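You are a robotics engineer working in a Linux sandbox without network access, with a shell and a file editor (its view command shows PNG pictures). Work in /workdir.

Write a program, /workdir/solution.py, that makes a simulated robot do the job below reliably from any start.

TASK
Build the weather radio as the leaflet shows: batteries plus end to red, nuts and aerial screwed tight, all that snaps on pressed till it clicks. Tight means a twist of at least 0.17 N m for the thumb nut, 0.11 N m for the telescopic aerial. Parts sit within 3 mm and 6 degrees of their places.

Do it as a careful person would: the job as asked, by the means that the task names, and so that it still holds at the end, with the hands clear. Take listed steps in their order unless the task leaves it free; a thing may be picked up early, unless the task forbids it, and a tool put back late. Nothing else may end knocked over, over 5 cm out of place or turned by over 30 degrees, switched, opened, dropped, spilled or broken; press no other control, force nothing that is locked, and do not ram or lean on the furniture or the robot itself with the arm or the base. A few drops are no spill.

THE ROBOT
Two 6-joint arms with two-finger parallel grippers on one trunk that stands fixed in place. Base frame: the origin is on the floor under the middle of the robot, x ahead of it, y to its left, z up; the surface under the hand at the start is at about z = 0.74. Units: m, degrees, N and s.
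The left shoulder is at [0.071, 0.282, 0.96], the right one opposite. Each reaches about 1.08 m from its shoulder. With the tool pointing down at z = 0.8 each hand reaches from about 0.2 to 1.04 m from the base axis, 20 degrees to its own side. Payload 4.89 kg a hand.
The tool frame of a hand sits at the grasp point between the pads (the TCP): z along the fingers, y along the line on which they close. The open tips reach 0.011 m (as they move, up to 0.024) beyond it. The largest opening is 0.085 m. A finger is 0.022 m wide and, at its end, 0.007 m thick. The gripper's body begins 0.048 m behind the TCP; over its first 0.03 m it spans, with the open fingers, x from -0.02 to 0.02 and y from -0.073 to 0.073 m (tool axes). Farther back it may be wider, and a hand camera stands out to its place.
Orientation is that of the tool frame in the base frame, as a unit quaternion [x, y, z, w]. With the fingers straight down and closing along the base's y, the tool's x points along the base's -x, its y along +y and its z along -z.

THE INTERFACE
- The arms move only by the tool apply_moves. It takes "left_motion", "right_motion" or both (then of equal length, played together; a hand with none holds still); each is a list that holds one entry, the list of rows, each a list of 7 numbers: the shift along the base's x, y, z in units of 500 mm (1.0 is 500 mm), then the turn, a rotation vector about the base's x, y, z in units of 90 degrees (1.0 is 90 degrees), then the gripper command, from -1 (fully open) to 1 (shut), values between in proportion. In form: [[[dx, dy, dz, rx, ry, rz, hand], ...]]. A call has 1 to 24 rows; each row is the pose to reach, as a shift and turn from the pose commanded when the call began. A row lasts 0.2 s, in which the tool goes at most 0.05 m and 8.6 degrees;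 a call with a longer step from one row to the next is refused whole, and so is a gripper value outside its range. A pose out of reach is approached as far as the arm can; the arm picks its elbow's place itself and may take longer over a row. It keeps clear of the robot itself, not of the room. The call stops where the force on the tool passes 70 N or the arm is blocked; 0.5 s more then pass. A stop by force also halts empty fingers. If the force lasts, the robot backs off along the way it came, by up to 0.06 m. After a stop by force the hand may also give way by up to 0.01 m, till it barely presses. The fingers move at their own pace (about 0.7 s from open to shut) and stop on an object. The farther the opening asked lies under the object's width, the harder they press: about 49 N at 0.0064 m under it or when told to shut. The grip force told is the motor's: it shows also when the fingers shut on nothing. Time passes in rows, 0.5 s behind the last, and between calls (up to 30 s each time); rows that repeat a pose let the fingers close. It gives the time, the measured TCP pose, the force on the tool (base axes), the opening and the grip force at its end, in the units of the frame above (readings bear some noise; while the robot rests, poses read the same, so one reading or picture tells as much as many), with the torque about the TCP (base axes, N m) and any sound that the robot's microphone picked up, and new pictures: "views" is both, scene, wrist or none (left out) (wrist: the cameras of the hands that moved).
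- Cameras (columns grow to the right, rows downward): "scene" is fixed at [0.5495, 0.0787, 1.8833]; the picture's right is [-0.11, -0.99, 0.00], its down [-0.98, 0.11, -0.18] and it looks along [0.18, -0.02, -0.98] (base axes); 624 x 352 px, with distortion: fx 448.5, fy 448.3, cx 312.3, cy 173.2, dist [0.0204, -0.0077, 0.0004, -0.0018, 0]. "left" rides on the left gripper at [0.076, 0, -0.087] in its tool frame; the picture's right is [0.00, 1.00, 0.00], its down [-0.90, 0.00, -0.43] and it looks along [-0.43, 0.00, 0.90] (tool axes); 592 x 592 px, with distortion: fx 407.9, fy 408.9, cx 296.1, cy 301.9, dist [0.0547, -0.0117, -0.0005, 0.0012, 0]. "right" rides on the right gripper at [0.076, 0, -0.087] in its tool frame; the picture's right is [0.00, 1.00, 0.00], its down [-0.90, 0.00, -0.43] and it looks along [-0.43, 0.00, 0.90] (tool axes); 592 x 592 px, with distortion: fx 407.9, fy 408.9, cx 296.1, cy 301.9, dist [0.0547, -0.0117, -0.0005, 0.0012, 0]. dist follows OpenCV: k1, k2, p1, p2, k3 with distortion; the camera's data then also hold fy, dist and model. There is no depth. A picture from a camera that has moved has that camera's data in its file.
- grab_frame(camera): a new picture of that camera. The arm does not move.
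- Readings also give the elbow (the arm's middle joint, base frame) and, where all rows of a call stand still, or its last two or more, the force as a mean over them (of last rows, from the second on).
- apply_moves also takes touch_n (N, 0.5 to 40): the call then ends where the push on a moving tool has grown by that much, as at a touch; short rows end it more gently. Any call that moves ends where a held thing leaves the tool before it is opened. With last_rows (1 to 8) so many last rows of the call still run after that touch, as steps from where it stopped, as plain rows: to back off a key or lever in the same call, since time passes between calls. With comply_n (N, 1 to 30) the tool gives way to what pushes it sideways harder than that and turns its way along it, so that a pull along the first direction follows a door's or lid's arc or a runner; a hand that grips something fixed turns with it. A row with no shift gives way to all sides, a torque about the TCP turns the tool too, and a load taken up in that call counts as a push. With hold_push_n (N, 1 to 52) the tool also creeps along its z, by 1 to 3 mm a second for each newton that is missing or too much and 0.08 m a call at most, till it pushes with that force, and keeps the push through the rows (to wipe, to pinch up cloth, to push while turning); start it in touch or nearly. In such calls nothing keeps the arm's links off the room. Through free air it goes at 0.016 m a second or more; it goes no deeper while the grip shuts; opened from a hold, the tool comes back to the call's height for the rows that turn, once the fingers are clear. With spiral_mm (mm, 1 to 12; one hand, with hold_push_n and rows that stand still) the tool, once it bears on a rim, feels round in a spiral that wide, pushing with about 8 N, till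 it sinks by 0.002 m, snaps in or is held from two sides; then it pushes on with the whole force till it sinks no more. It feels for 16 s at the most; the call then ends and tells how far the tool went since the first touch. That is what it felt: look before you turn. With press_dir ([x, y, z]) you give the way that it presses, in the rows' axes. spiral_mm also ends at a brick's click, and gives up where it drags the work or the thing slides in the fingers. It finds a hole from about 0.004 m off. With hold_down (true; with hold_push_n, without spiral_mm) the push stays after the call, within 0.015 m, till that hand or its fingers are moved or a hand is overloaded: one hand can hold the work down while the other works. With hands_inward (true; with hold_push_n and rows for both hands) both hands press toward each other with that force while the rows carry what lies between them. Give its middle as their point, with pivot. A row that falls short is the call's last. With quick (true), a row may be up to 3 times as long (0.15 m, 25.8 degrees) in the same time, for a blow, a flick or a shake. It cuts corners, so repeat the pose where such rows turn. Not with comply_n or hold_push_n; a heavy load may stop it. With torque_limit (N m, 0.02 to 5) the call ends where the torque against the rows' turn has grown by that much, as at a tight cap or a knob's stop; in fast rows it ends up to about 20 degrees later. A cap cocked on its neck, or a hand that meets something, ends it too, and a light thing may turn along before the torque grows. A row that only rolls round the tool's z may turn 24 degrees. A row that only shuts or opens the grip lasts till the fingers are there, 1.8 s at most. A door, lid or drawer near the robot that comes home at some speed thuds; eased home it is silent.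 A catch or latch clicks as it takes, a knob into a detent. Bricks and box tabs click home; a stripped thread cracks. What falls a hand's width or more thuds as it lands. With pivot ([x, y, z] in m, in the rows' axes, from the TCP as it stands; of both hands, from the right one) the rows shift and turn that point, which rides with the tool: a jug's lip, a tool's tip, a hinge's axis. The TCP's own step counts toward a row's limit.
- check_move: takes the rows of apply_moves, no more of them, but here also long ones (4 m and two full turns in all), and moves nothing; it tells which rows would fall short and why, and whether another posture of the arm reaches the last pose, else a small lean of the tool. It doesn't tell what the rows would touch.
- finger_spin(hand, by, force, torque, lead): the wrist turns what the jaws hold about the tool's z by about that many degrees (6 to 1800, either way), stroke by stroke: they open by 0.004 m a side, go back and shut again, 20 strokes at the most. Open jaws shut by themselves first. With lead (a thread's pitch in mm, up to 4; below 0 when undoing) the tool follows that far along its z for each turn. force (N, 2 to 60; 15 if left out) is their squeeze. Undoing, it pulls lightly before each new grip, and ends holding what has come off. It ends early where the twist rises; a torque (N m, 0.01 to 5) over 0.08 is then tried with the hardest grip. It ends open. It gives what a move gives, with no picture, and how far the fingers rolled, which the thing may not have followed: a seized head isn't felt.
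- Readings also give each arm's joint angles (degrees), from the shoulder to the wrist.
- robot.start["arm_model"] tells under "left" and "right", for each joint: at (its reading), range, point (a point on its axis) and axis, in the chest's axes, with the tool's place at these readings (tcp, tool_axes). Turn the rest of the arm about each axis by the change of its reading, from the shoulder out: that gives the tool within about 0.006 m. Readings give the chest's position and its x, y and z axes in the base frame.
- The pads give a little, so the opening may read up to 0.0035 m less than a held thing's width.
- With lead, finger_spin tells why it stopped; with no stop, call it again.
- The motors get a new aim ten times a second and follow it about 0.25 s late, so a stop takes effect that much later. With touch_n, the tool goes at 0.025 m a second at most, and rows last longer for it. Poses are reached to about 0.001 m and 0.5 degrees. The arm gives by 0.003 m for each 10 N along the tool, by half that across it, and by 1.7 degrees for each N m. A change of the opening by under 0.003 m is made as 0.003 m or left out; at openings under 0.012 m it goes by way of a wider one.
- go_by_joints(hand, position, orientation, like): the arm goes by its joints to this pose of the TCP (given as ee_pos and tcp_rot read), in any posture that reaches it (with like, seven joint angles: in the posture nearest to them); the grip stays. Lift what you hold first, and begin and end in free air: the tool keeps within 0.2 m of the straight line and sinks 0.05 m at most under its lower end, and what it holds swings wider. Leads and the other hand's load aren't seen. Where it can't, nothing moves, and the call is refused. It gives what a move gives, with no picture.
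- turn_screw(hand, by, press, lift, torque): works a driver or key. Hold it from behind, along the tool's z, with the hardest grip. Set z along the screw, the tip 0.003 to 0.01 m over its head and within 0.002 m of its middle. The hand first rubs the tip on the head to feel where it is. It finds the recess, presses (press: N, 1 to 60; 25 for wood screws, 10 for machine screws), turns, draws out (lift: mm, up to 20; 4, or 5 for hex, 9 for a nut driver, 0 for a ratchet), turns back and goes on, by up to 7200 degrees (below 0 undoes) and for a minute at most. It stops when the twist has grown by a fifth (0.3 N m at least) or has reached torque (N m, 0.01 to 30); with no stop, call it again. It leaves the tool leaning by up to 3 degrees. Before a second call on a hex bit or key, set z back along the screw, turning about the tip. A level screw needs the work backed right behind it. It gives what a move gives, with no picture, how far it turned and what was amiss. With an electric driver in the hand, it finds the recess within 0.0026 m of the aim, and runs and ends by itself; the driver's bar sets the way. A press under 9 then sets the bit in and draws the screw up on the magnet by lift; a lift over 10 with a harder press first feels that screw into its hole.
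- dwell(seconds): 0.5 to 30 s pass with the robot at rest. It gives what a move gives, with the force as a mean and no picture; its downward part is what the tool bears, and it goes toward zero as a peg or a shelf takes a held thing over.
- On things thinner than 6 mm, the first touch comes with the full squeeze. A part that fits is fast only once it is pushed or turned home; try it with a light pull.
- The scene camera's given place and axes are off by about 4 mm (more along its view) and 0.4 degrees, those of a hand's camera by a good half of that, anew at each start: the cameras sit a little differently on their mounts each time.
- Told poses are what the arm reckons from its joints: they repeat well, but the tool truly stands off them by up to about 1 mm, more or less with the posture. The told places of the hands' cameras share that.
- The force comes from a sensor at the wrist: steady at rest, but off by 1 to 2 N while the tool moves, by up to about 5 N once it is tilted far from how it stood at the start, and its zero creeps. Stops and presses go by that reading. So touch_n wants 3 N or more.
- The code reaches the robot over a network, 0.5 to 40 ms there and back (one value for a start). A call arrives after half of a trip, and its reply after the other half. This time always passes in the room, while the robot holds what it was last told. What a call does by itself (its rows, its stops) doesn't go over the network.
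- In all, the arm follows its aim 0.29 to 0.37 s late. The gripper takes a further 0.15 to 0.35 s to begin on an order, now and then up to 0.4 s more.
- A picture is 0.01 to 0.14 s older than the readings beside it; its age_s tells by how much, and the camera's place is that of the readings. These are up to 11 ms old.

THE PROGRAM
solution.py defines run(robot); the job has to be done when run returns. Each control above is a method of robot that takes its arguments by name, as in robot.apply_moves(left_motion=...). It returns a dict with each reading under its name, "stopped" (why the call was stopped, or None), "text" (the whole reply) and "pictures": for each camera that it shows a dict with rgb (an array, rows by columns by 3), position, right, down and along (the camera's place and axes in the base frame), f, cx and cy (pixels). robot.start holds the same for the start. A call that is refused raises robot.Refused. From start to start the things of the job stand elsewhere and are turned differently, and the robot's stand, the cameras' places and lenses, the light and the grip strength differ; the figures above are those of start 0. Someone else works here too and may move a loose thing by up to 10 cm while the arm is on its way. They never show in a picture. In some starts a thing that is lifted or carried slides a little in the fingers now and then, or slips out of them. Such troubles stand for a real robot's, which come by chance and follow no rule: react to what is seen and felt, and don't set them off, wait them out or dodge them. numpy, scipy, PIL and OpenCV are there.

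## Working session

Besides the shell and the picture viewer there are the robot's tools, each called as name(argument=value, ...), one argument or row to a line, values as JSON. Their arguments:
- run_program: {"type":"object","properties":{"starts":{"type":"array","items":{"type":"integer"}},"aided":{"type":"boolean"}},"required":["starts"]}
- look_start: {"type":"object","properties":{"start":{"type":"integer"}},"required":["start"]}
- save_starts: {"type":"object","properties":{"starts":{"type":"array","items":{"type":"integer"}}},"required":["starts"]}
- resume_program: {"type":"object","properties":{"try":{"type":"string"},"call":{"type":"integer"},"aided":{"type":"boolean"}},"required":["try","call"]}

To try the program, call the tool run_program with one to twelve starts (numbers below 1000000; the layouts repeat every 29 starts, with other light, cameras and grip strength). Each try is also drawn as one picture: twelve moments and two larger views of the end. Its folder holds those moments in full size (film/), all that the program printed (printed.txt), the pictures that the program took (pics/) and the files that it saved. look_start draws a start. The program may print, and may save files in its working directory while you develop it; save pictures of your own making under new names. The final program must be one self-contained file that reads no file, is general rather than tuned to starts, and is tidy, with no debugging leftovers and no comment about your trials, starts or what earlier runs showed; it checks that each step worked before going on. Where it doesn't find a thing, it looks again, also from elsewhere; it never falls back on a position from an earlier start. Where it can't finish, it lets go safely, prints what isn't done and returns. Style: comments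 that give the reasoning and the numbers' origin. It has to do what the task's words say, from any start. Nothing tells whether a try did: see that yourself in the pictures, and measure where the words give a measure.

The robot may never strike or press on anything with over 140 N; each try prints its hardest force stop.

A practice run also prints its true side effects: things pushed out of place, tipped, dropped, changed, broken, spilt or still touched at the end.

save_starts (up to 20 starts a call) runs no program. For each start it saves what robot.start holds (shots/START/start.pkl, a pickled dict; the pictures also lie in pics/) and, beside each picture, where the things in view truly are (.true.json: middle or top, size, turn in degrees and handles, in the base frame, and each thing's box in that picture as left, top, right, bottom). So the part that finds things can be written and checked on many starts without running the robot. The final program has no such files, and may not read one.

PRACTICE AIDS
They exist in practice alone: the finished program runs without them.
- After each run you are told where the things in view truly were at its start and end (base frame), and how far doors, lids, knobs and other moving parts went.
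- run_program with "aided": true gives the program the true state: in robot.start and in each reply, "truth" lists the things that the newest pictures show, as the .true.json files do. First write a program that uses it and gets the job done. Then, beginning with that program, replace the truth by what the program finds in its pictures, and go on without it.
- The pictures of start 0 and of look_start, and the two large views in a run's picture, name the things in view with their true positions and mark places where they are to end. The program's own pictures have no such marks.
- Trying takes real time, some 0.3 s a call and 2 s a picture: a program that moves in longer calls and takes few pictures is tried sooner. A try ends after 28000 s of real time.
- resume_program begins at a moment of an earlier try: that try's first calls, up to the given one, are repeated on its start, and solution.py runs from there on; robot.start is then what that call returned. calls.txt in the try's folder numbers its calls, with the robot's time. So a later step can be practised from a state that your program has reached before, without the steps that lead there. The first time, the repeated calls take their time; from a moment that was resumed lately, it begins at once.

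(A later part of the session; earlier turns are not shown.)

```bash
cd /workdir; cat src/h_bench.py src/j_eyes.py
```

```text
# ---------------------------------------------------------------------------------------------
# The work top: what is where, and how much room there is
# ---------------------------------------------------------------------------------------------

AMPLE = 0.03                                  # room beyond this isn't worked out
SURE = 0.25                                   # the merit of a find whose colours and edges each match by half


class Bench:
    def __init__(self):
        self.things = []
        self.jinxed = []                      # holds that have led to trouble
        self.grid = Grid((0.4, -0.8), (1.35, 0.7), 0.007)
        self.low = self.high = self.on_top = self.safe = None
        self.carved = False
        self.foreign = np.zeros(self.grid.size[::-1], bool)
        self.heights = self.grid.cell * np.arange(56)
        # Till the top has been seen, all of it counts as high as the tallest thing of the kit, the aerial on its stand.
        self.clutter = np.maximum(self.heights - 0.145, 0)[:, None, None] + self.foreign

    def measure(self, views):
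        self.low, self.high = top_bounds(views)
        points = self.grid.points(TABLE)[..., :2]
        self.on_top = ((points > self.low + 0.012) & (points < (9, self.high[1] - 0.012))).all(2)

    def fence(self):
        """In case an edge was misjudged, nothing is put down farther to the front or left than the kit lay."""
        points = self.grid.points(TABLE)
        x, y, _ = points[self.footprint(self.bodies())].T
        self.safe = self.on_top & (points[..., 0] > x.min() - 0.016) & (points[..., 1] < y.max() + 0.016)

    def one(self, name):
        return next((thing for thing in self.things if thing.kind.name == name), None)

    def bodies(self, *but):
        return [(thing.shape, thing.T) for thing in self.things if thing not in but]

    def radio(self):
        """The chassis and all that is in it."""
        return [thing for thing in self.things if thing.seat is not None]

    def movable(self):
        return [thing for thing in self.things if thing.kind.grips and thing.seat is None]

    def place_radio(self, T):
        """The radio stands level on the top, whatever tilt a fit or the give of an arm makes out."""
        T = pose((*T[:2, 3], TABLE)) @ spin(Z, np.degrees(np.arctan2(T[1, 0], T[0, 0])))
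        for thing in self.radio():
            thing.T = raised(T @ thing.seat, thing.proud)

    def allowed(self, *but):
        """Tells for points whether a thing can lie there on the top: not in a foreign patch, nor under a large part."""
        large = [(t.shape, t.T) for t in self.things if t.kind.name in ('chassis', 'panel', 'lid') and t not in but]
        free = ~self.foreign & ~self.footprint(large)
        return lambda points: free[self.grid.index(points)]

    def carve(self, views):
        """Marks all else that stands on the top: whatever rises from cells that show neither the bare top nor
        a known thing, as high as no view passes over it, tapering by a cell in twelve. Patches wider than any part,
        such as the leaflet with its drawings of the parts, are foreign and never searched."""
        known = [view.bare | (cv2.dilate(np.uint8(view.painted(self.bodies()) != TINT['top']),
                                         np.ones((25, 25), np.uint8))[::2, ::2] > 0) for view in views]
        layers = [self.on_top]
        for layer, z in enumerate(self.heights):
            solid = ndimage.binary_erosion(layers[-1]) if layer % 12 == 11 else layers[-1].copy()
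            solid &= sum(view.flattened(k, self.grid, TABLE + z) for view, k in zip(views, known)) < 0.5
            solid &= z < 0.28                                                 # the leaflet's board is the highest thing
            layers.append(ndimage.binary_opening(solid, np.ones((3, 3))))     # rims of shadows are thinner
        self.carved = True
        self.foreign = ndimage.binary_dilation(ndimage.binary_opening(layers[1], np.ones((11, 11))), np.ones((7, 7)))
        # The leaflet stands behind the kit and leans back by 30 degrees, but no view passes over it.
        leaflet = self.foreign & layers[1] & (np.abs(self.grid.points(0)[..., 1]) < 0.45)
        before = leaflet & (self.grid.cell * (leaflet.cumsum(1) - 1) <= 0.5 * self.heights[:, None, None])
        self.clutter = ndimage.distance_transform_edt(~np.array(layers[1:]) | before) * self.grid.cell

    def strays(self):
        """The places of small patches of clutter amid the kit, which may be parts that weren't recognised."""
        labels, count = ndimage.label((self.clutter[0] == 0) & ~self.foreign)
        places = [self.grid.points(TABLE)[labels == 1 + i].mean(0) for i in range(count)]
        return [at for at in places if at[0] < 1.1 and abs(at[1]) < 0.5]

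    def add(self, thing):
        """Takes in a thing that may have counted as clutter so far."""
        self.things.append(thing)
        if self.carved:
            own = ndimage.binary_dilation(self.footprint([(thing.shape, thing.T)]), iterations=3) & ~self.foreign
            if (self.clutter[0][own] == 0).any():
                self.clutter = ndimage.distance_transform_edt((self.clutter > 0) | own) * self.grid.cell

    def taken(self, point):
        return any(shape.distance(carry(inverse(T), point[None]))[0] < 0 for shape, T in self.bodies())

    def levels(self, points, *but):
        """How high it is under points, as seen from far above."""
        eye = points.mean(0) + 30 * Z
        return np.maximum(eye[2] - cast(self.bodies(*but), eye, unit(points - eye))[0], TABLE)

    def support(self, shape, T):
        """How high a thing would rest: a small one on what is under its middle, a wide one on the highest near that."""
        spread = 1 - 0.06 / shape.radius
        near = shape.middle + spread * (shape.wire - shape.middle) if spread > 0 else shape.middle[None]
        return self.levels(carry(T, near)).max()

    def uneven(self, thing):
        return np.ptp(self.levels(carry(thing.T, thing.shape.wire), thing)) > 0.002

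    def room(self, spheres, *but):
        """How far each sphere (x, y, z, radius) is from everything on the top."""
        centres, radius = spheres[..., :3].reshape(-1, 3), spheres[..., 3].ravel()
        layer = np.clip(np.round((centres[:, 2] - TABLE) / self.grid.cell).astype(int), 0, len(self.clutter) - 1)
        room = np.minimum(self.clutter[(layer, *self.grid.index(centres))] - radius, AMPLE)
        for shape, T in self.bodies(*but):
            apart = np.linalg.norm(centres - carry(T, shape.middle), axis=1)
            near = np.flatnonzero(apart - radius < shape.radius + AMPLE)
            if len(near):
                room[near] = np.minimum(room[near], shape.distance(carry(inverse(T), centres[near])) - radius[near])
        return room.reshape(spheres.shape[:-1])

    def footprint(self, bodies):
        cells = np.zeros(self.foreign.shape, np.uint8)
        for shape, T in bodies:
            rows, columns = self.grid.index(carry(T, shape.corners).reshape(-1, 3))
            cv2.fillConvexPoly(cells, cv2.convexHull(np.int32(np.c_[columns, rows])), 1)
        return cells > 0

    def floor_room(self, bodies):
        """For each cell, how far it is from the bodies, the clutter and the top's edges."""
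        return np.minimum(ndimage.distance_transform_edt(self.safe & ~self.footprint(bodies)) * self.grid.cell,
                          self.clutter[0])

    def spots(self, thing, towards, keep_free=()):
        """Free poses in which a thing can be put down, in every rest and heading, on the way to a point."""
        room = np.float32(self.floor_room(self.bodies(thing) + list(keep_free)))
        points, found = self.grid.points(TABLE), []
        detour = sum(np.linalg.norm(points - end, axis=2) for end in (thing.middle, towards))
        detour += 3 * np.maximum(points[..., 0] - 0.78, 0)                   # leaning grips need reach to spare
        n = int(thing.shape.radius / self.grid.cell) + 1
        row, column = np.array(room.shape) // 2
        for rest in thing.kind.rests:
            for heading in thing.kind.headings(rest, 30):
                turned = spin(Z, heading) @ rest
                cells = self.footprint([(thing.shape, pose(points[row, column]) @ turned)])
                around = cv2.erode(room, np.uint8(cells[row - n:row + n + 1, column - n:column + n + 1]))
                merit = np.where(around > 0.016, np.minimum(around, 0.05) - 0.06 * detour, -9.0)
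                for _ in range(4):
                    best = np.unravel_index(merit.argmax(), merit.shape)
                    if merit[best] > -9:
                        found.append(pose(points[best]) @ turned)
                    merit[np.linalg.norm(points - points[best], axis=2) < 0.12] = -9
        return found


# ---------------------------------------------------------------------------------------------
# Getting about and looking
# ---------------------------------------------------------------------------------------------

EYE = np.array([0.076, 0, -0.087])            # the hand camera's place in the tool frame
GAZE = spin(Y, -13.5)[:3, 2]                  # and the middle of what it sees beside the fingers
PRESENT = 0.35                                # close up, a thing in its place shows more of its edges than this
CERTAIN = 0.5                                 # and a look-alike less than this
SMALL = 0.05                                  # the radius up to which a thing shows whole in a close view
DRIFT = [0.003, 0.003, 1e-4, 1e-4, 1e-4, 0.02]            # leeway of the radio from one step to the next
GRIPPED = [0.0015, 0.001, 3e-4, 1e-3, 1e-3, 1e-3]         # and, along the tool's axes, of a load before the lift
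SLIDES = [(7, 0, 0), (-7, 0, 0), (0, 7, 0), (0, 0, 15), (0, 0, -15)]      # where else to seek a load: mm, mm, degrees

# Points on the top for each arm to look at; together the views cover all that the arms can reach.
SURVEY = {'left': [(0.7, 0.36), (0.98, 0.36), (0.98, 0.1), (0.7, 0.1)],
          'right': [(0.7, -0.4), (0.9, -0.64), (0.98, -0.4), (0.98, -0.14), (0.7, -0.14)]}


def gap(A, B, shape):
    """How far a shape's corners lie apart at two poses, at most."""
    return np.linalg.norm(carry(A, shape.corners) - carry(B, shape.corners), axis=2).max()


class Looker:
    """Keeps the bench up to date with what the hand cameras see."""

    def __init__(self, robot):
        self.bench, self.sounds = Bench(), []
        self.arms = [Arm(robot, side, self.sounds) for side in ('left', 'right')]
        self.searches = 0
        self.radio_in_doubt = False

    @property
    def chassis(self):
        return self.bench.one('chassis')

    def go(self, arm, goal):
        ways = route(self.bench, arm, goal)
        if ways is None:
            raise Mishap(f'the {arm.side} hand has no free way')
        if not all(arm.follow(way) for way in ways) or np.linalg.norm((arm.T - goal)[:3, 3]) > 0.01:
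            raise Mishap(f'the {arm.side} hand was held up on its way')

    def park(self, arm):
        if np.linalg.norm((arm.T - arm.home)[:3, 3]) > 0.01:
            self.go(arm, arm.home)

    def travel(self, arm, goal):
        """Only one arm is over the top at a time, so they can't meet or hide things from each other."""
        self.park(self.arms[arm is self.arms[0]])
        self.go(arm, goal)

    def look(self, arm):
        arm.follow([arm.T], views='wrist')                # the still row lets the arm come to rest
        return View(arm.pictures[arm.side], arm, self.bench)

    def viewpoint(self, arm, target, distance, lean, roll):
        """A free pose to see a point from, as near to the wish as the arm's reach allows; None if there is none."""
        heading = np.degrees(np.arctan2(*(target - arm.base)[1::-1]))
        for farther, steeper in itertools.product((0, 0.05, 0.1, 0.15), range(lean, 50, 5)):
            turn = tool_turn(heading, steeper, roll * arm.out)
            T = pose(target - carry(turn, EYE + (distance + farther) * GAZE)) @ turn
            if arm.reaches(T) and self.bench.room(arm.spheres(T, FULL_OPENING)).min() > 0.015:
                return T
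        return None

    def look_at(self, arm, target, distance, lean=0, roll=0):
        """A list of the view of a point, empty if the arm can't get one."""
        arm.asked = FULL_OPENING
        T = self.viewpoint(arm, target, distance, lean, roll)
        if T is None or route(self.bench, arm, T) is None:
            return []
        self.travel(arm, T)
        return [self.look(arm)]

    def look_around(self, at, distance=0.29, rolls=(-80, 80)):
        """Views of a place from several sides, which tell heights. The sides differ from search to search, as a gleam
        can spoil a view."""
        arm, swing = self.arms[int(at[1] < 0)], (0, 40, -40)[self.searches % 3]
        at = np.r_[at[:2], np.clip(at[2], TABLE + 0.01, TABLE + 0.05)]
        return [view for roll in rolls for view in self.look_at(arm, at, distance, 0, roll + swing)]

    def look_closely(self, thing):
        return self.look_around(thing.middle, 0.2, (110, 0, -110))

    def survey(self):
        """Rolled by 150 degrees, the camera stands out beyond the hand, and its arm casts no shadow on what it sees."""
        views = []
        for arm in self.arms:
            own = [view for at in SURVEY[arm.side] for view in self.look_at(arm, np.r_[at, TABLE], 0.38, 15, 150)]
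            arm.top_colour = np.median([view.patches[0][1] for view in own], 0)
            views += own
        return views

    def discover(self, kind, views, low, high, rests, fallen=False, least=SURE):
        """Takes in the likeliest thing of a kind between two corners, if it is likely enough."""
        bench, heights = self.bench, (0, 0.023, 0.046) if fallen else (0,)    # the chassis' floor and the panel too
        if kind.name == 'aerial' and bench.one('stand') and not fallen:
            heights = (0.008,)
        merit, thing = find(views, bench, kind, low, high, rests, TABLE + np.array(heights), fallen)
        if merit < (0.6 * SURE if kind.name == 'chassis' else least):         # its fine detail is blurred from afar
            return None
        thing.fallen, thing.faint = fallen, merit < 1.5 * SURE
        bench.things.append(thing)
        return thing

    def take_stock(self):
        """Finds the kit, and from three more views of the chassis each, how the cameras sit on the hands."""
        bench = self.bench
        bench.things.clear()
        views = self.survey()
        bench.measure(views)
        for kind in KINDS.values():
            low, high = bench.low - 0.01, bench.high + 0.01
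            if kind.name == 'loudspeaker':                # the drawings on the leaflet could pass for small parts
                bench.carve(views)
            if kind.name == 'aerial' and bench.one('stand'):
                low, high = bench.one('stand').middle - 0.1, bench.one('stand').middle + 0.1
            for _ in range(kind.count):
                thing = self.discover(kind, views, low, high, kind.rests[:1])
                if thing and thing.faint and kind.grips and not self.examine(thing, []) >= PRESENT:
                    bench.things.remove(thing)
            if kind.name == 'chassis':
                chassis = self.chassis or self.search(kind)
                closer = [view for arm in self.arms[::-1] for wish in ((0.27, 15, 90), (0.27, 0, 0), (0.22, 15, -90))
                          for view in self.look_at(arm, chassis.middle, *wish)]
                chassis.T, chassis.seat = calibrate(views + closer, self.arms, chassis.shape, chassis.T), np.eye(4)
        bench.carve(views + closer)
        bench.fence()

    def candidates(self, kind, last, fallen):
        """What may be a thing of a kind, with the share of its edges seen from close by: where it was last, then at
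        whatever wasn't recognised, then everywhere. Near its last place, even faint likenesses are worth that look."""
        everywhere = [np.r_[x, y, TABLE] for y in np.arange(self.bench.high[1] - 0.1, -0.6, -0.2) for x in (0.7, 0.92)]
        if last is not None:
            everywhere.sort(key=lambda at: np.linalg.norm(at - last))
        for at in [last] * (last is not None) + self.bench.strays() + everywhere:
            views = self.look_around(at)
            if fallen:                                    # it may have struck others
                self.recheck(views)
            for least in [SURE / 2] * 3 if at is last else [SURE]:
                thing = views and self.discover(kind, views, at - 0.16, at + 0.16, kind.rests, fallen, least)
                if not thing:
                    break
                yield thing, self.examine(thing, views)

    def search(self, kind, last=None, fallen=False):
        """Takes in the first candidate that is certain, or else the best one; far from the last place they count less.
        Meanwhile those examined stay on the bench, so that each is found only once."""
        self.searches += 1
        known, finds = list(self.bench.things), [(None, PRESENT)]
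        try:
            for thing, share in self.candidates(kind, last, fallen):
                finds.append((thing, share - (0 if last is None else 0.2 * np.linalg.norm(thing.middle - last))))
                if finds[-1][1] > CERTAIN:
                    break
        finally:
            self.bench.things = known
        thing, _ = best_fit(finds)
        if not thing:
            raise Mishap(f'no {kind.name} was found')
        thing.lost = False
        self.bench.add(thing)
        return thing

    def examine(self, thing, views):
        """Tells from close by which way up a thing lies that has just been found, and returns the share of its edges
        that show. Where two rests look alike, the usual one is the likelier."""
        bench, kind = self.bench, thing.kind
        if kind.name == 'chassis':
            return 1.0
        views = views + self.look_closely(thing)
        bench.things.remove(thing)
        starts = [(thing.T, 0.93)]
        starts += [(pose(thing.middle) @ spin(Z, heading) @ rest, 1 if rest is kind.rests[0] else 0.93)
                   for rest in kind.rests for heading in kind.headings(rest, 30)]
        fits = [(*settle(views, bench, kind, start), odds) for start, odds in starts]
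        T, share = best_fit((T, odds * share) for T, share, odds in fits)
        thing.T, share = best_fit([(T, share)] + [settle(views, bench, kind, T @ twin) for twin in kind.twins])
        if bench.uneven(thing):
            T, tipped = fit_tipped(views, bench, thing)
            thing.T, share = best_fit([(thing.T, share), (T, 0.85 * tipped)])
        bench.things.append(thing)
        return share

    def recheck(self, views):
        """Fits the loose parts that the views show, and notes those that are gone."""
        for thing in self.bench.movable():
            if all(view.shows(view.project(thing.middle)) for view in views):
                thing.lost = self.refit(thing, views) < PRESENT

    def seek_lost(self):
        """Lost things are sought at once, as they may lie in the way. A search can show that others are gone too."""
        for _ in range(5):
            for thing in [thing for thing in self.bench.things if thing.lost][:1]:
                self.bench.things.remove(thing)
                try:
                    self.search(thing.kind, thing.middle, thing.fallen)
                except Mishap:
                    self.bench.things.append(thing)
                    raise

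    def loose(self, kind):
        return [thing for thing in self.bench.movable() if thing.kind is kind] or [self.search(kind)]

    def refit(self, thing, views, leeway=FLAT):
        """Fits a thing to views, and returns the share of its edges that they show. If that is small, the fit starts
        anew from all round."""
        others = neighbours(self.bench.bodies(thing), thing.shape, thing.T)
        starts = [thing.T] + [thing.T @ twin for twin in thing.kind.twins if thing.seat is None]
        T, share = best_fit(fit(views, thing.shape, T, leeway, others) for T in starts)
        if share < 1.3 * PRESENT:
            starts = [spin(Z, heading) @ mm(6, 0, 0) @ spin(Z, -heading) @ thing.T for heading in range(0, 360, 60)]
            T, share = best_fit([(T, 1.1 * share)] + [fit(views, thing.shape, T, leeway, others) for T in starts])
        if share >= PRESENT:                              # a round part's turn about its axis doesn't show, and stays
            thing.T = T @ spin(Z, -turn_between(thing.T, T) @ T[:3, 2] * (len(thing.kind.symmetries) >= ROUND))
        return share

    def confirm(self, thing, views):
        """Makes sure from close views that a thing lies as planned, and that the last of them still shows it.
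        They show too little of a large thing to tell its tilt."""
        before, others = thing.T, neighbours(self.bench.bodies(thing), thing.shape, thing.T)
        askew = thing.seat is None and thing.shape.radius < SMALL and self.bench.uneven(thing)
        share = self.refit(thing, views, ASKEW / 3 if askew else FLAT)
        gone = share < PRESENT or fit(views[-1:], thing.shape, thing.T, FLAT / 10, others, [3])[1] < 0.55 * share
        if gone or gap(before, thing.T, thing.shape) > 0.008:
            thing.lost = thing.seat is None and (gone or share < 1.6 * PRESENT)       # part of it may fit by chance
            raise Mishap(f'the {thing.kind.name} is not where it was')

    def follow_radio(self, views):
        """Pushes shift the radio by a millimetre or two, so it is fitted anew in each view of it."""
        if self.refit(self.chassis, views, DRIFT) < 0.5 * PRESENT:
            self.radio_in_doubt = True
            raise Mishap('the radio is not where it was')
        self.bench.place_radio(self.chassis.T)

    def relocate_radio(self):
        """Makes sure of the radio's place with empty hands, and seeks it if it has been moved."""
        bench, chassis = self.bench, self.chassis
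        if self.refit(chassis, self.look_around(chassis.middle), DRIFT) < PRESENT:
            radio = bench.radio()
            bench.things = [thing for thing in bench.things if thing not in radio]
            try:
                found = self.search(chassis.kind, chassis.middle)
                bench.things.remove(found)
                chassis.T = found.T
            finally:
                bench.things = radio + bench.things
        bench.place_radio(chassis.T)
        self.radio_in_doubt = False

    def sight_load(self, arm, view, in_hand, leeway, reaches):
        """Fits the load in the tool frame."""
        others = [(finger_shape(arm.opening), arm.T)]
        others += neighbours(self.bench.bodies(arm.load), arm.load.shape, arm.load.T, 0.1)
        T, share = fit([view], arm.load.shape, arm.T @ in_hand, leeway, others, reaches, axes=arm.T[:3, :3])
        return inverse(arm.T) @ T, share

    def note_load(self, arm, view):
        """Notes how a load looks before it is lifted. The jaws have centred it, so if it seems to lie to one side,
        the camera's mount is off by that much, up to 1 mm; half of that is mended each time."""
        seen, share = self.sight_load(arm, view, arm.in_hand, GRIPPED, (6, 4, 3))
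        aside = carry(seen - arm.in_hand, arm.load.shape.middle)[1]
        mend = -0.5 * np.clip(aside, -MM, MM) * (share > PRESENT)
        arm.mount_error = arm.mount_error @ pose(mend * X)                    # the picture's right is the tool's y
        arm.first_sight = arm.in_hand, pose(mend * Y) @ seen, share

    def follow_load(self, arm, view):
        """Compares the load's pose in the fingers with that seen before the lift; what the fit errs by drops out.
        It can slide and swing between the pads, but not move across them, and the swing of a small part hardly shows.
        One view tells distance badly, so a slide counts only if it shows across the picture."""
        nominal, first, first_share = arm.first_sight
        search = [0.002, 0.001, 0.004, 0.02, min(0.15, 2.5 * arm.load.shape.radius), 0.02], (12, 8, 5, 3, 3)
        seen, share = self.sight_load(arm, view, first, *search)
        if share < 0.7 * first_share:
            slides = [mm(x, 0, z) @ spin(Y, swing) @ first for x, z, swing in SLIDES]
            seen, share = best_fit([(seen, 1.15 * share)] + [self.sight_load(arm, view, T, *search) for T in slides])
        edges = Outline(view, arm.load.shape, arm.T @ first).points
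        shift = view.project(carry(arm.T @ seen, edges)) - view.project(carry(arm.T @ first, edges))
        slid = share > 0.25 and np.linalg.norm(shift, axis=1).sum() > 2.5 * len(edges)
        arm.in_hand = seen @ inverse(first) @ nominal if slid else nominal
        arm.load.T = arm.T @ arm.in_hand
```

```bash
cd /workdir; cat src/k_job.py
```

```text
# ---------------------------------------------------------------------------------------------
# Building
# ---------------------------------------------------------------------------------------------

AROUND = np.array([spin(Z, heading) for heading in range(0, 360, 15)])
# Push fits take up to 45 N. A part that slips off an edge under a press lands with twice its force,
# so the hardest press is kept for a part that has been put on anew.
PRESSES = (15, 25, 35, 45, 50)
# The aerial's rod slips in the fingers at about the twist asked for, so its knurled foot is taken from the side.
FOOT_GRIPS = [Grip(mm(0, 0, z) @ tool_turn(0, lean, 180), 0.0176) for z, lean in ((28, 50), (27, 55), (27, 62))]
CORNER = Shape(disc(0, 0, 0, 1, 70, 'top'), spacing=200)                     # the room to clear for a hand
STROKE = 30                                   # degrees
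NUDGES = [(0, 0), (-1.2, 0), (1.2, 0), (0, -1.2), (0, 1.2)]       # mm; where to try next if a part meets a rim


class Builder(Looker):
    tried = None                              # the hold that is being worked with

    @property
    def clicked(self):
        return self.sounds[-1:] == ['snap']

    def part(self, step):
        """The part that is in a step's seat, if any."""
        return next((thing for thing in self.bench.things if thing.seat is step.seat), None)

    def take(self, thing, hold):
        """Looks at the thing from 8 and from 3.5 cm, grips it, and checks its width. The bulb's glass is hard to
        make out from aslant, so that is looked at from above instead."""
        arm, grasp, views, glass = hold.arm, inverse(thing.T) @ hold.tool, [], thing.kind.name == 'bulb'
        if glass:
            self.confirm(thing, self.look_around(thing.middle, 0.2))
        arm.asked, self.tried = hold.opening, hold
        self.travel(arm, backed(thing.T @ grasp, LOOK))
        for distance in (0.035, 0):
            if not glass:
                views.append(self.look(arm))
                self.confirm(thing, views)
            if not arm.move(backed(thing.T @ grasp, distance), 0.006, touch_n=6):
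                raise Mishap(f'the fingers met something on their way to the {thing.kind.name}')
        arm.set_fingers(0)
        if not -hold.grip.play < arm.opening - hold.grip.width < 0.0025:
            raise Mishap(f'the {thing.kind.name} is not in the fingers as planned')
        # The arm misses its aim by some tenths of a millimetre. Across the pads the jaws make up for that.
        miss = inverse(arm.T) @ thing.T @ grasp
        arm.in_hand = pose(miss[:3, 3] * (1, 0, 1)) @ spin(Y, turn_between(UPRIGHT, miss)[1]) @ inverse(hold.grip.tool)
        arm.load, arm.hold = thing, hold._replace(tool=arm.T)

    def pick(self, thing, hold):
        arm = hold.arm
        self.take(thing, hold)
        self.note_load(arm, self.look(arm))
        arm.move(raised(arm.T, LIFT), 0.008)

    def put_down(self, hold):
        """If the load touches down early, something may lie there. If it does so at the next spot too, it has swung
        in the fingers; then it is let go as it stands, and sought anew."""
        arm, thing, self.tried = hold.arm, hold.arm.load, hold
        place = hold.tool @ inverse(hold.grip.tool)
        self.travel(arm, raised(hold.tool, LIFT))
        self.follow_load(arm, self.look(arm))
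        tool = place @ inverse(arm.in_hand)
        arm.move(raised(tool, LIFT))
        arm.feel(raised(tool, -0.004))
        if arm.T[2, 3] - tool[2, 3] > 0.005:
            if not thing.balked:
                thing.balked = True
                raise Mishap(f'the {thing.kind.name} touches down too early')
            thing.lost = thing.fallen = True
        arm.let_go(hold.opening)
        thing.T, thing.stuck, thing.balked = place, False, False

    def put_aside(self, arm):
        """Puts the load on a free spot, or else back where it lay."""
        thing = arm.load
        holds = [best_hold(self.bench, arm, thing, T, arm.hold.grip) for T in self.bench.spots(thing, thing.middle)]
        self.put_down(min(holds + [arm.hold._replace(cost=9)], key=lambda hold: hold.cost))

    def carry_over(self, thing, legs):
        take, _, put = legs[0]
        self.pick(thing, take)
        self.put_down(put)

    def clear(self, things, keep_free):
        """Moves the first of some parts that a hand can get at away from some bodies."""
        for thing in things:
            if legs := plan(self.bench, self.arms, thing, self.bench.spots(thing, keep_free[-1][1][:3, 3], keep_free)):
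                return self.carry_over(thing, legs)
        self.free(things[0])

    def slide_chassis(self, step):
        """Nuts and aerial can only be screwed with the fingers straight down, which the arms can't do far out.
        So the chassis is first brought to where that serves for all seats; later only if it has been moved."""
        bench, chassis, steps = self.bench, self.chassis, STEPS[STEPS.index(step):]
        needs = (steps, 0.006) if step is STEPS[0] else ([step], 0.003 if step.twist else -0.02)
        for _ in range(10):
            if within_reach(self.arms, [chassis.T], *needs)[0]:
                return
            way, blocking = plan_chassis(bench, self.arms, steps)
            if way is None:
                raise Mishap('there is no place within reach for the chassis')
            if blocking:
                self.clear(sorted(blocking, key=lambda thing: thing.shape.radius), [(chassis.shape, T) for T in way])
                continue
            legs = plan(bench, self.arms, chassis, way[-1:])
            if not legs:
                raise Mishap('the chassis can not be gripped')
            take, _, put = legs[0]
            self.take(chassis, take)
            take.arm.move(way[-1] @ take.grip.tool, 0.01)
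            take.arm.let_go(put.opening)
            bench.place_radio(chassis.T)
            self.follow_radio([self.look(take.arm)])
        raise Mishap('the chassis is still out of reach')

    def lower(self, arm, tool, step, feel_round):
        """Feels a part into its seat and pushes it home. Returns how much too high it ends."""
        def high():
            return arm.T[2, 3] - tool[2, 3]

        def sink(force):
            before = np.inf
            while before - high() > MM and high() > -MM and not self.clicked:
                before = high()
                arm.push(force)

        arm.move(raised(tool, HOVER))
        rest = arm.force
        if step.lips:
            # A battery has 2 mm of play between its contacts. Over 14 mm high, one end is on top of them,
            # and a push would swing it in the fingers.
            for shift in (0, 1.2, -1.2, 2.4, -2.4, 3.6, -3.6, 0):
                aim = pose(shift * MM * self.chassis.T[:3, 0]) @ tool
                if high() < HOVER - 0.005:
                    arm.follow([raised(arm.T, 0.005), raised(aim, high() + 0.005)])
                if not arm.feel(raised(aim, -0.003)) or high() < 0.014:
                    break
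        elif arm.move(raised(tool, 0.016), 0.006, touch_n=6):
            arm.feel(raised(tool, -0.003))
        if step.push:
            sink(6)
            if (feel_round and not step.lips or high() > step.slack + step.lips) and not self.clicked:
                arm.push(8, spiral_mm=3 + 2 * feel_round)
                sink(step.push)
            elif step.push > 6:
                sink(step.push)
        arm.ease(rest)
        return high()

    def insert(self, thing, step, hold):
        """A part that can be pushed finds its seat by feeling round; the bulb is tried at a few places instead.
        One that has been pushed, or that sank clearly deeper than before, is granted 2 mm more of slack."""
        arm, chassis, self.tried, rims = hold.arm, self.chassis, hold, []
        seat = inverse(chassis.T) @ hold.tool @ inverse(hold.grip.tool)
        for retry, nudge in enumerate(NUDGES[:2] if step.push else NUDGES):
            self.travel(arm, raised(chassis.T @ seat @ inverse(arm.in_hand), HOVER))
            view = self.look(arm)
            if thing.kind.name != 'bulb':                 # the fingers hide most of it
                self.follow_load(arm, view)
            if thing.kind.name != 'panel':                # it hides the chassis
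                self.follow_radio([view])
            tool = mm(*nudge, 0) @ chassis.T @ seat @ inverse(arm.in_hand)
            high = self.lower(arm, tool, step, bool(retry or thing.stuck))
            granted = step.push > 0 or any(0.0018 < rim - high < 0.005 for rim in rims)
            if self.clicked or high < step.slack + 0.002 * granted:
                arm.let_go(hold.opening)
                thing.seat, thing.stuck = step.seat, False
                thing.proud = step.above * (step.push > 0 and not self.clicked)
                if not step.push:                         # it drops the rest of the way
                    thing.T = raised(thing.T, -step.above)
                return
            rims.append(high)
            arm.move(raised(arm.T, HOVER), 0.01)
        self.radio_in_doubt = True
        self.put_aside(arm)
        if thing.fallen and thing.kind.hollow:            # it may well have its hole on top
            thing.T = thing.T @ pose(2 * thing.shape.middle) @ FLIPPED
        raise Mishap(f'the {thing.kind.name} does not go into its place')

    def inspect(self, thing, step, arm):
        """Checks that a part has stayed in its seat; presses and screws will tell more by touch. Feeling round
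        can drag the radio along, so that is fitted too. If one picture leaves a doubt, two more are taken."""
        def seated(views):
            if len(views) > 1 or thing.kind.name != 'panel':
                self.refit(self.chassis, views, DRIFT)
            near = neighbours(self.bench.bodies(thing), thing.shape, thing.T)
            T, share = fit(views, thing.shape, thing.T, ASKEW / 2, near)
            return share > 0.2 and (step.top or step.twist or step.holds(inverse(self.chassis.T) @ T))

        if not (seated([self.look(arm)]) or seated(self.look_around(thing.middle))):
            self.give_up_seat(thing, 'is not in its place')
        self.bench.place_radio(self.chassis.T)

    @staticmethod
    def give_up_seat(thing, why):
        thing.seat, thing.lost, thing.fallen = None, True, True
        raise Mishap(f'the {thing.kind.name} {why}')

    def hold_upright(self, thing, grips, gaps=GAPS, any_heading=True):
        """The best hold on a seated part by one of the grips."""
        headings = inverse(pose(turn=thing.T[:3, :3])) @ AROUND if any_heading else None
        hold = min((best_hold(self.bench, arm, thing, thing.T, grip, symmetries=headings, gaps=gaps)
                    for arm in self.arms for grip in grips),
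                   key=lambda hold: hold.cost + 0.5 * np.linalg.norm((hold.arm.T - thing.T)[:2, 3]))
        if hold.cost == np.inf:
            raise Mishap(f'no hand can get at the {thing.kind.name}')
        return hold

    def approach(self, thing, hold):
        """Brings the hand close to a hold on a seated part, and returns that hold's pose as now seen."""
        grasp = inverse(thing.T) @ hold.tool
        hold.arm.asked, self.tried = hold.opening, hold
        self.travel(hold.arm, backed(hold.tool, HOVER))
        self.follow_radio([self.look(hold.arm)])
        return thing.T @ grasp

    def align(self, thing):
        """The crank's round hub can roll between the pads, and pressing it home can turn it by 3 degrees more.
        So it is first turned on its shaft till it points within 2 degrees as in the leaflet."""
        for _ in range(4):
            hold = self.hold_upright(thing, thing.kind.grips[:6], any_heading=False)
            arm, tool = hold.arm, self.approach(thing, hold)
            views, near = [self.look(arm)], neighbours(self.bench.bodies(thing), thing.shape, thing.T)
            T, share = best_fit(fit(views, thing.shape, thing.T @ turn, FLAT, near) for turn in AROUND)
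            off = turn_between(thing.T, T)[2]
            if not share > PRESENT or abs(off) > 15:
                self.give_up_seat(thing, 'is not in its place')
            if abs(off) < 2:
                return
            if not arm.move(thing.T @ spin(Z, off) @ inverse(thing.T) @ tool, 0.006, touch_n=6):
                raise Mishap(f'the fingers met something on their way to the {thing.kind.name}')
            arm.set_fingers(0)
            arm.move(tool)
            arm.let_go(hold.opening)

    def touch_top(self, thing, top, above=0.008):
        """Sets the shut fingertips on a part, feeling their way from so far above. Returns the arm, its force
        in free air, and the part's height above where it should be."""
        tips = [Grip(mm(0, 0, top) @ raised(backed(tool_turn(0, lean, 180), tip_reach(0)), above), 0, cost)
                for lean, cost in ((0, 0), (12, 1))]      # leaning tips reach farther, but bear on one corner
        hold = self.hold_upright(thing, tips, gaps={0: 0})
        arm, tool = hold.arm, self.approach(thing, hold)
        arm.move(raised(tool, 0.004), 0.01)
        rest = arm.force
        if not arm.feel(raised(tool, -above - 0.008)):
            self.give_up_seat(thing, 'is not in its place')
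        return arm, rest, arm.T[2, 3] - tool[2, 3] + above

    def press(self, thing, step):
        arm, rest, high = self.touch_top(thing, step.top)
        on_rim = high > step.slack + step.lips + 0.0035   # there it is never pressed hard
        for force in PRESSES[:1 if on_rim else 4 + thing.stubborn]:
            if not self.clicked:
                arm.push(force)
        arm.ease(rest)
        arm.move(backed(arm.T, LOOK), 0.02)
        if not self.clicked:
            thing.seat, thing.stuck, thing.stubborn = None, True, True
            thing.T = raised(self.chassis.T @ step.seat, high)
            if high > 0.003 or thing.shape.radius > SMALL:
                thing.T, share = fit_tipped(self.look_closely(thing), self.bench, thing)
                thing.lost = thing.fallen = not share > PRESENT
            raise Mishap(f'the {thing.kind.name} does not click')
        thing.proud = 0.0

    def spin_down(self, thing, torque, turns):
        """Twirls a part down its thread from above; True if the twist rose to the torque within so many turns."""
        hold = self.hold_upright(thing, thing.kind.grips[:1])
        arm, tool = hold.arm, self.approach(thing, hold)
        if not arm.move(tool, 0.006, touch_n=6):
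            raise Mishap(f'the fingers met something on their way to the {thing.kind.name}')
        for _ in range(turns):
            turns -= arm.twirl(min(1440, int(360 * turns)), torque) / 360
            if arm.stopped or turns < 0.3:
                break
        tight = 'rose to the torque' in arm.stopped
        arm.let_go(hold.opening)
        return tight

    def tighten_foot(self, thing, torque):
        """Turns the aerial clockwise by its foot, stroke by stroke, till two strokes running end at the torque."""
        strokes = [[best_hold(self.bench, arm, thing, thing.T, grip, symmetries=(heading @ spin(Z, -turn))[None])
                    for turn in (0, STROKE / 2, STROKE)]
                   for arm in self.arms for grip in FOOT_GRIPS for heading in AROUND]
        holds = min(strokes, key=lambda holds: sum(hold.cost for hold in holds))
        if any(hold.cost == np.inf for hold in holds):
            raise Mishap('no hand can get at the foot of the aerial')
        arm, tool, stops = holds[0].arm, self.approach(thing, holds[0]), 0
        for _ in range(15):
            if not arm.move(tool, 0.006, touch_n=8):
                raise Mishap('the fingers met something on their way to the aerial')
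            arm.set_fingers(0)
            way = [twisted(arm.T, np.radians([0, 0, 0, 0, 0, -turn]), tool[:3, 3]) for turn in range(2, STROKE + 1, 2)]
            stops = 0 if arm.follow(way, torque_limit=torque) else stops + 1
            arm.set_fingers(holds[0].opening)
            if stops == 2:
                break
        arm.let_go(holds[0].opening)
        return stops == 2

    def screw(self, thing, step):
        """The twist aimed at lies well above the one asked for, as the wrist's reading is noisy."""
        if thing.kind.name == 'aerial':
            self.spin_down(thing, 0.07, 5)
            tight = self.tighten_foot(thing, step.twist + 0.1)
        else:
            tight = self.spin_down(thing, step.twist + 0.05, 8)
        if not tight:
            self.give_up_seat(thing, 'does not get tight')
        thing.proud = 0.0
        self.bench.place_radio(self.chassis.T)
        arm, _, high = self.touch_top(thing, thing.shape.high[2] / MM, 0.012)
        arm.move(backed(arm.T, HOVER), 0.02)
        if high > 0.003:
            raise Mishap(f'the {thing.kind.name} is tight before it is down')

    def drag(self, thing, hold, shift):
        """A part may slide or roll under the fingertips, so it is sought anew afterwards."""
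        arm, arm.asked, self.tried = hold.arm, 0, hold
        self.travel(arm, backed(hold.tool, HOVER))
        arm.move(raised(hold.tool, 0.006), 0.006, touch_n=6)
        rest, thing.lost, thing.fallen = arm.force, True, True
        if arm.feel(raised(hold.tool, -0.007)):
            arm.push(5)
            arm.move(pose(shift) @ arm.T, 0.003, touch_n=10)
            arm.ease(rest)
        arm.let_go(0)
        self.seek_lost()

    def free(self, thing):
        """Gets a part out of a corner where no proper grip has room: takes it anyhow, clears a neighbour away,
        or drags it out."""
        bench, corner = self.bench, [(CORNER, pose(thing.middle))]
        near = [other for other in bench.movable() if neighbours([(other.shape, other.T)], thing.shape, thing.T)]
        for loose in sorted(near, key=lambda other: np.linalg.norm(other.middle - thing.middle)):
            proper = loose.kind
            for kind in [proper, lump(loose)][loose is thing:1 + (loose.shape.radius < SMALL)]:
                loose.kind = kind
                legs = plan(bench, self.arms, loose, bench.spots(loose, loose.middle, corner))
                loose.kind = proper
                if legs:
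                    return self.carry_over(loose, legs)
        if way := plan_drag(bench, self.arms, thing):
            return self.drag(thing, *way)
        self.recheck(self.look_around(thing.middle))
        thing.stuck = False                               # if it can't be lifted from its seat, it is pressed again
        raise Mishap(f'no hand can bring the {thing.kind.name} to its place')

    def place(self, step):
        """Brings the handiest part of a kind into its seat, changing grips on the way where that is needed."""
        for _ in range(6):
            things = self.loose(step.kind)
            for thing in things:
                if step.holds(inverse(self.chassis.T) @ thing.T) and not thing.stuck:         # it fell right into place
                    thing.seat, thing.proud = step.seat, step.above * (step.push > 0)
                    return
            plans = [(plan_seating(self.bench, self.arms, thing, step), thing) for thing in things]
            plans = [(legs, thing) for legs, thing in plans if legs]
            if not plans:
                self.free(things[0])
                continue
            legs, thing = min(plans, key=lambda p: sum(take.cost + put.cost + HANDLING for take, _, put in p[0]))
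            if len(legs) > 1:
                self.carry_over(thing, legs)
            else:
                take, _, put = legs[0]
                self.pick(thing, take)
                self.insert(thing, step, put)
                return self.inspect(thing, step, put.arm)
        raise Mishap(f'the {step.kind.name} does not come to lie as it can be fitted')

    def work(self, step):
        """Does what is still missing of a step."""
        if not self.part(step):
            self.slide_chassis(step)
            self.place(step)
        thing = self.part(step)
        if step.top and not self.clicked:
            if step.kind.name == 'crank':
                self.align(thing)
            self.press(thing, step)
        if step.twist:
            self.screw(thing, step)
        if step.kind.name in ('panel', 'lid'):            # from now on the radio is known by their edges
            self.bench.things.remove(thing)
            shape = self.chassis.shape = self.chassis.shape.joined(thing.shape, step.seat[:3, 3])
            self.chassis.kind = Kind('chassis', shape, HANDLE_GRIPS)
        self.sounds.clear()

    def recover(self):
        """Frees the hands: a load is put down, and empty fingers open a little and draw back."""
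        for arm in self.arms:
            if arm.load and arm.load.seat is None:
                self.put_aside(arm)
            elif arm.load or arm.T[2, 3] < TABLE + 0.1:
                arm.let_go(max(arm.asked, arm.opening + 0.008 * (arm.opening > 0.002)))
        if self.radio_in_doubt:
            self.relocate_radio()
        self.seek_lost()

    def attempt(self, action, *arguments):
        """Tries an action till it works, some times; False if it doesn't."""
        for retry in range(12):
            try:
                if retry:
                    self.recover()
                action(*arguments)
                return True
            except Exception as mishap:                   # whatever went wrong, the hands must get free
                print(f'Trouble: {mishap}.')
                self.bench.jinxed += [self.tried] if self.tried else []
                self.tried = None
        return False

    def leave(self):
        """A load for which no free spot could be reached is lowered onto whatever is under it."""
        for arm in self.arms:
            if arm.load:
                arm.feel(raised(arm.T, TABLE - arm.T[2, 3]))
                arm.let_go(arm.hold.opening)
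            self.park(arm)


def run(robot):
    builder, left = Builder(robot), list(STEPS)
    if builder.attempt(builder.take_stock):
        while left and builder.attempt(builder.work, left[0]):
            left.pop(0)
    if left:
        builder.attempt(builder.recover)
    builder.attempt(builder.leave)
    print('Not done: ' + ', '.join(step.kind.name for step in left) if left else 'The radio is built.')
```

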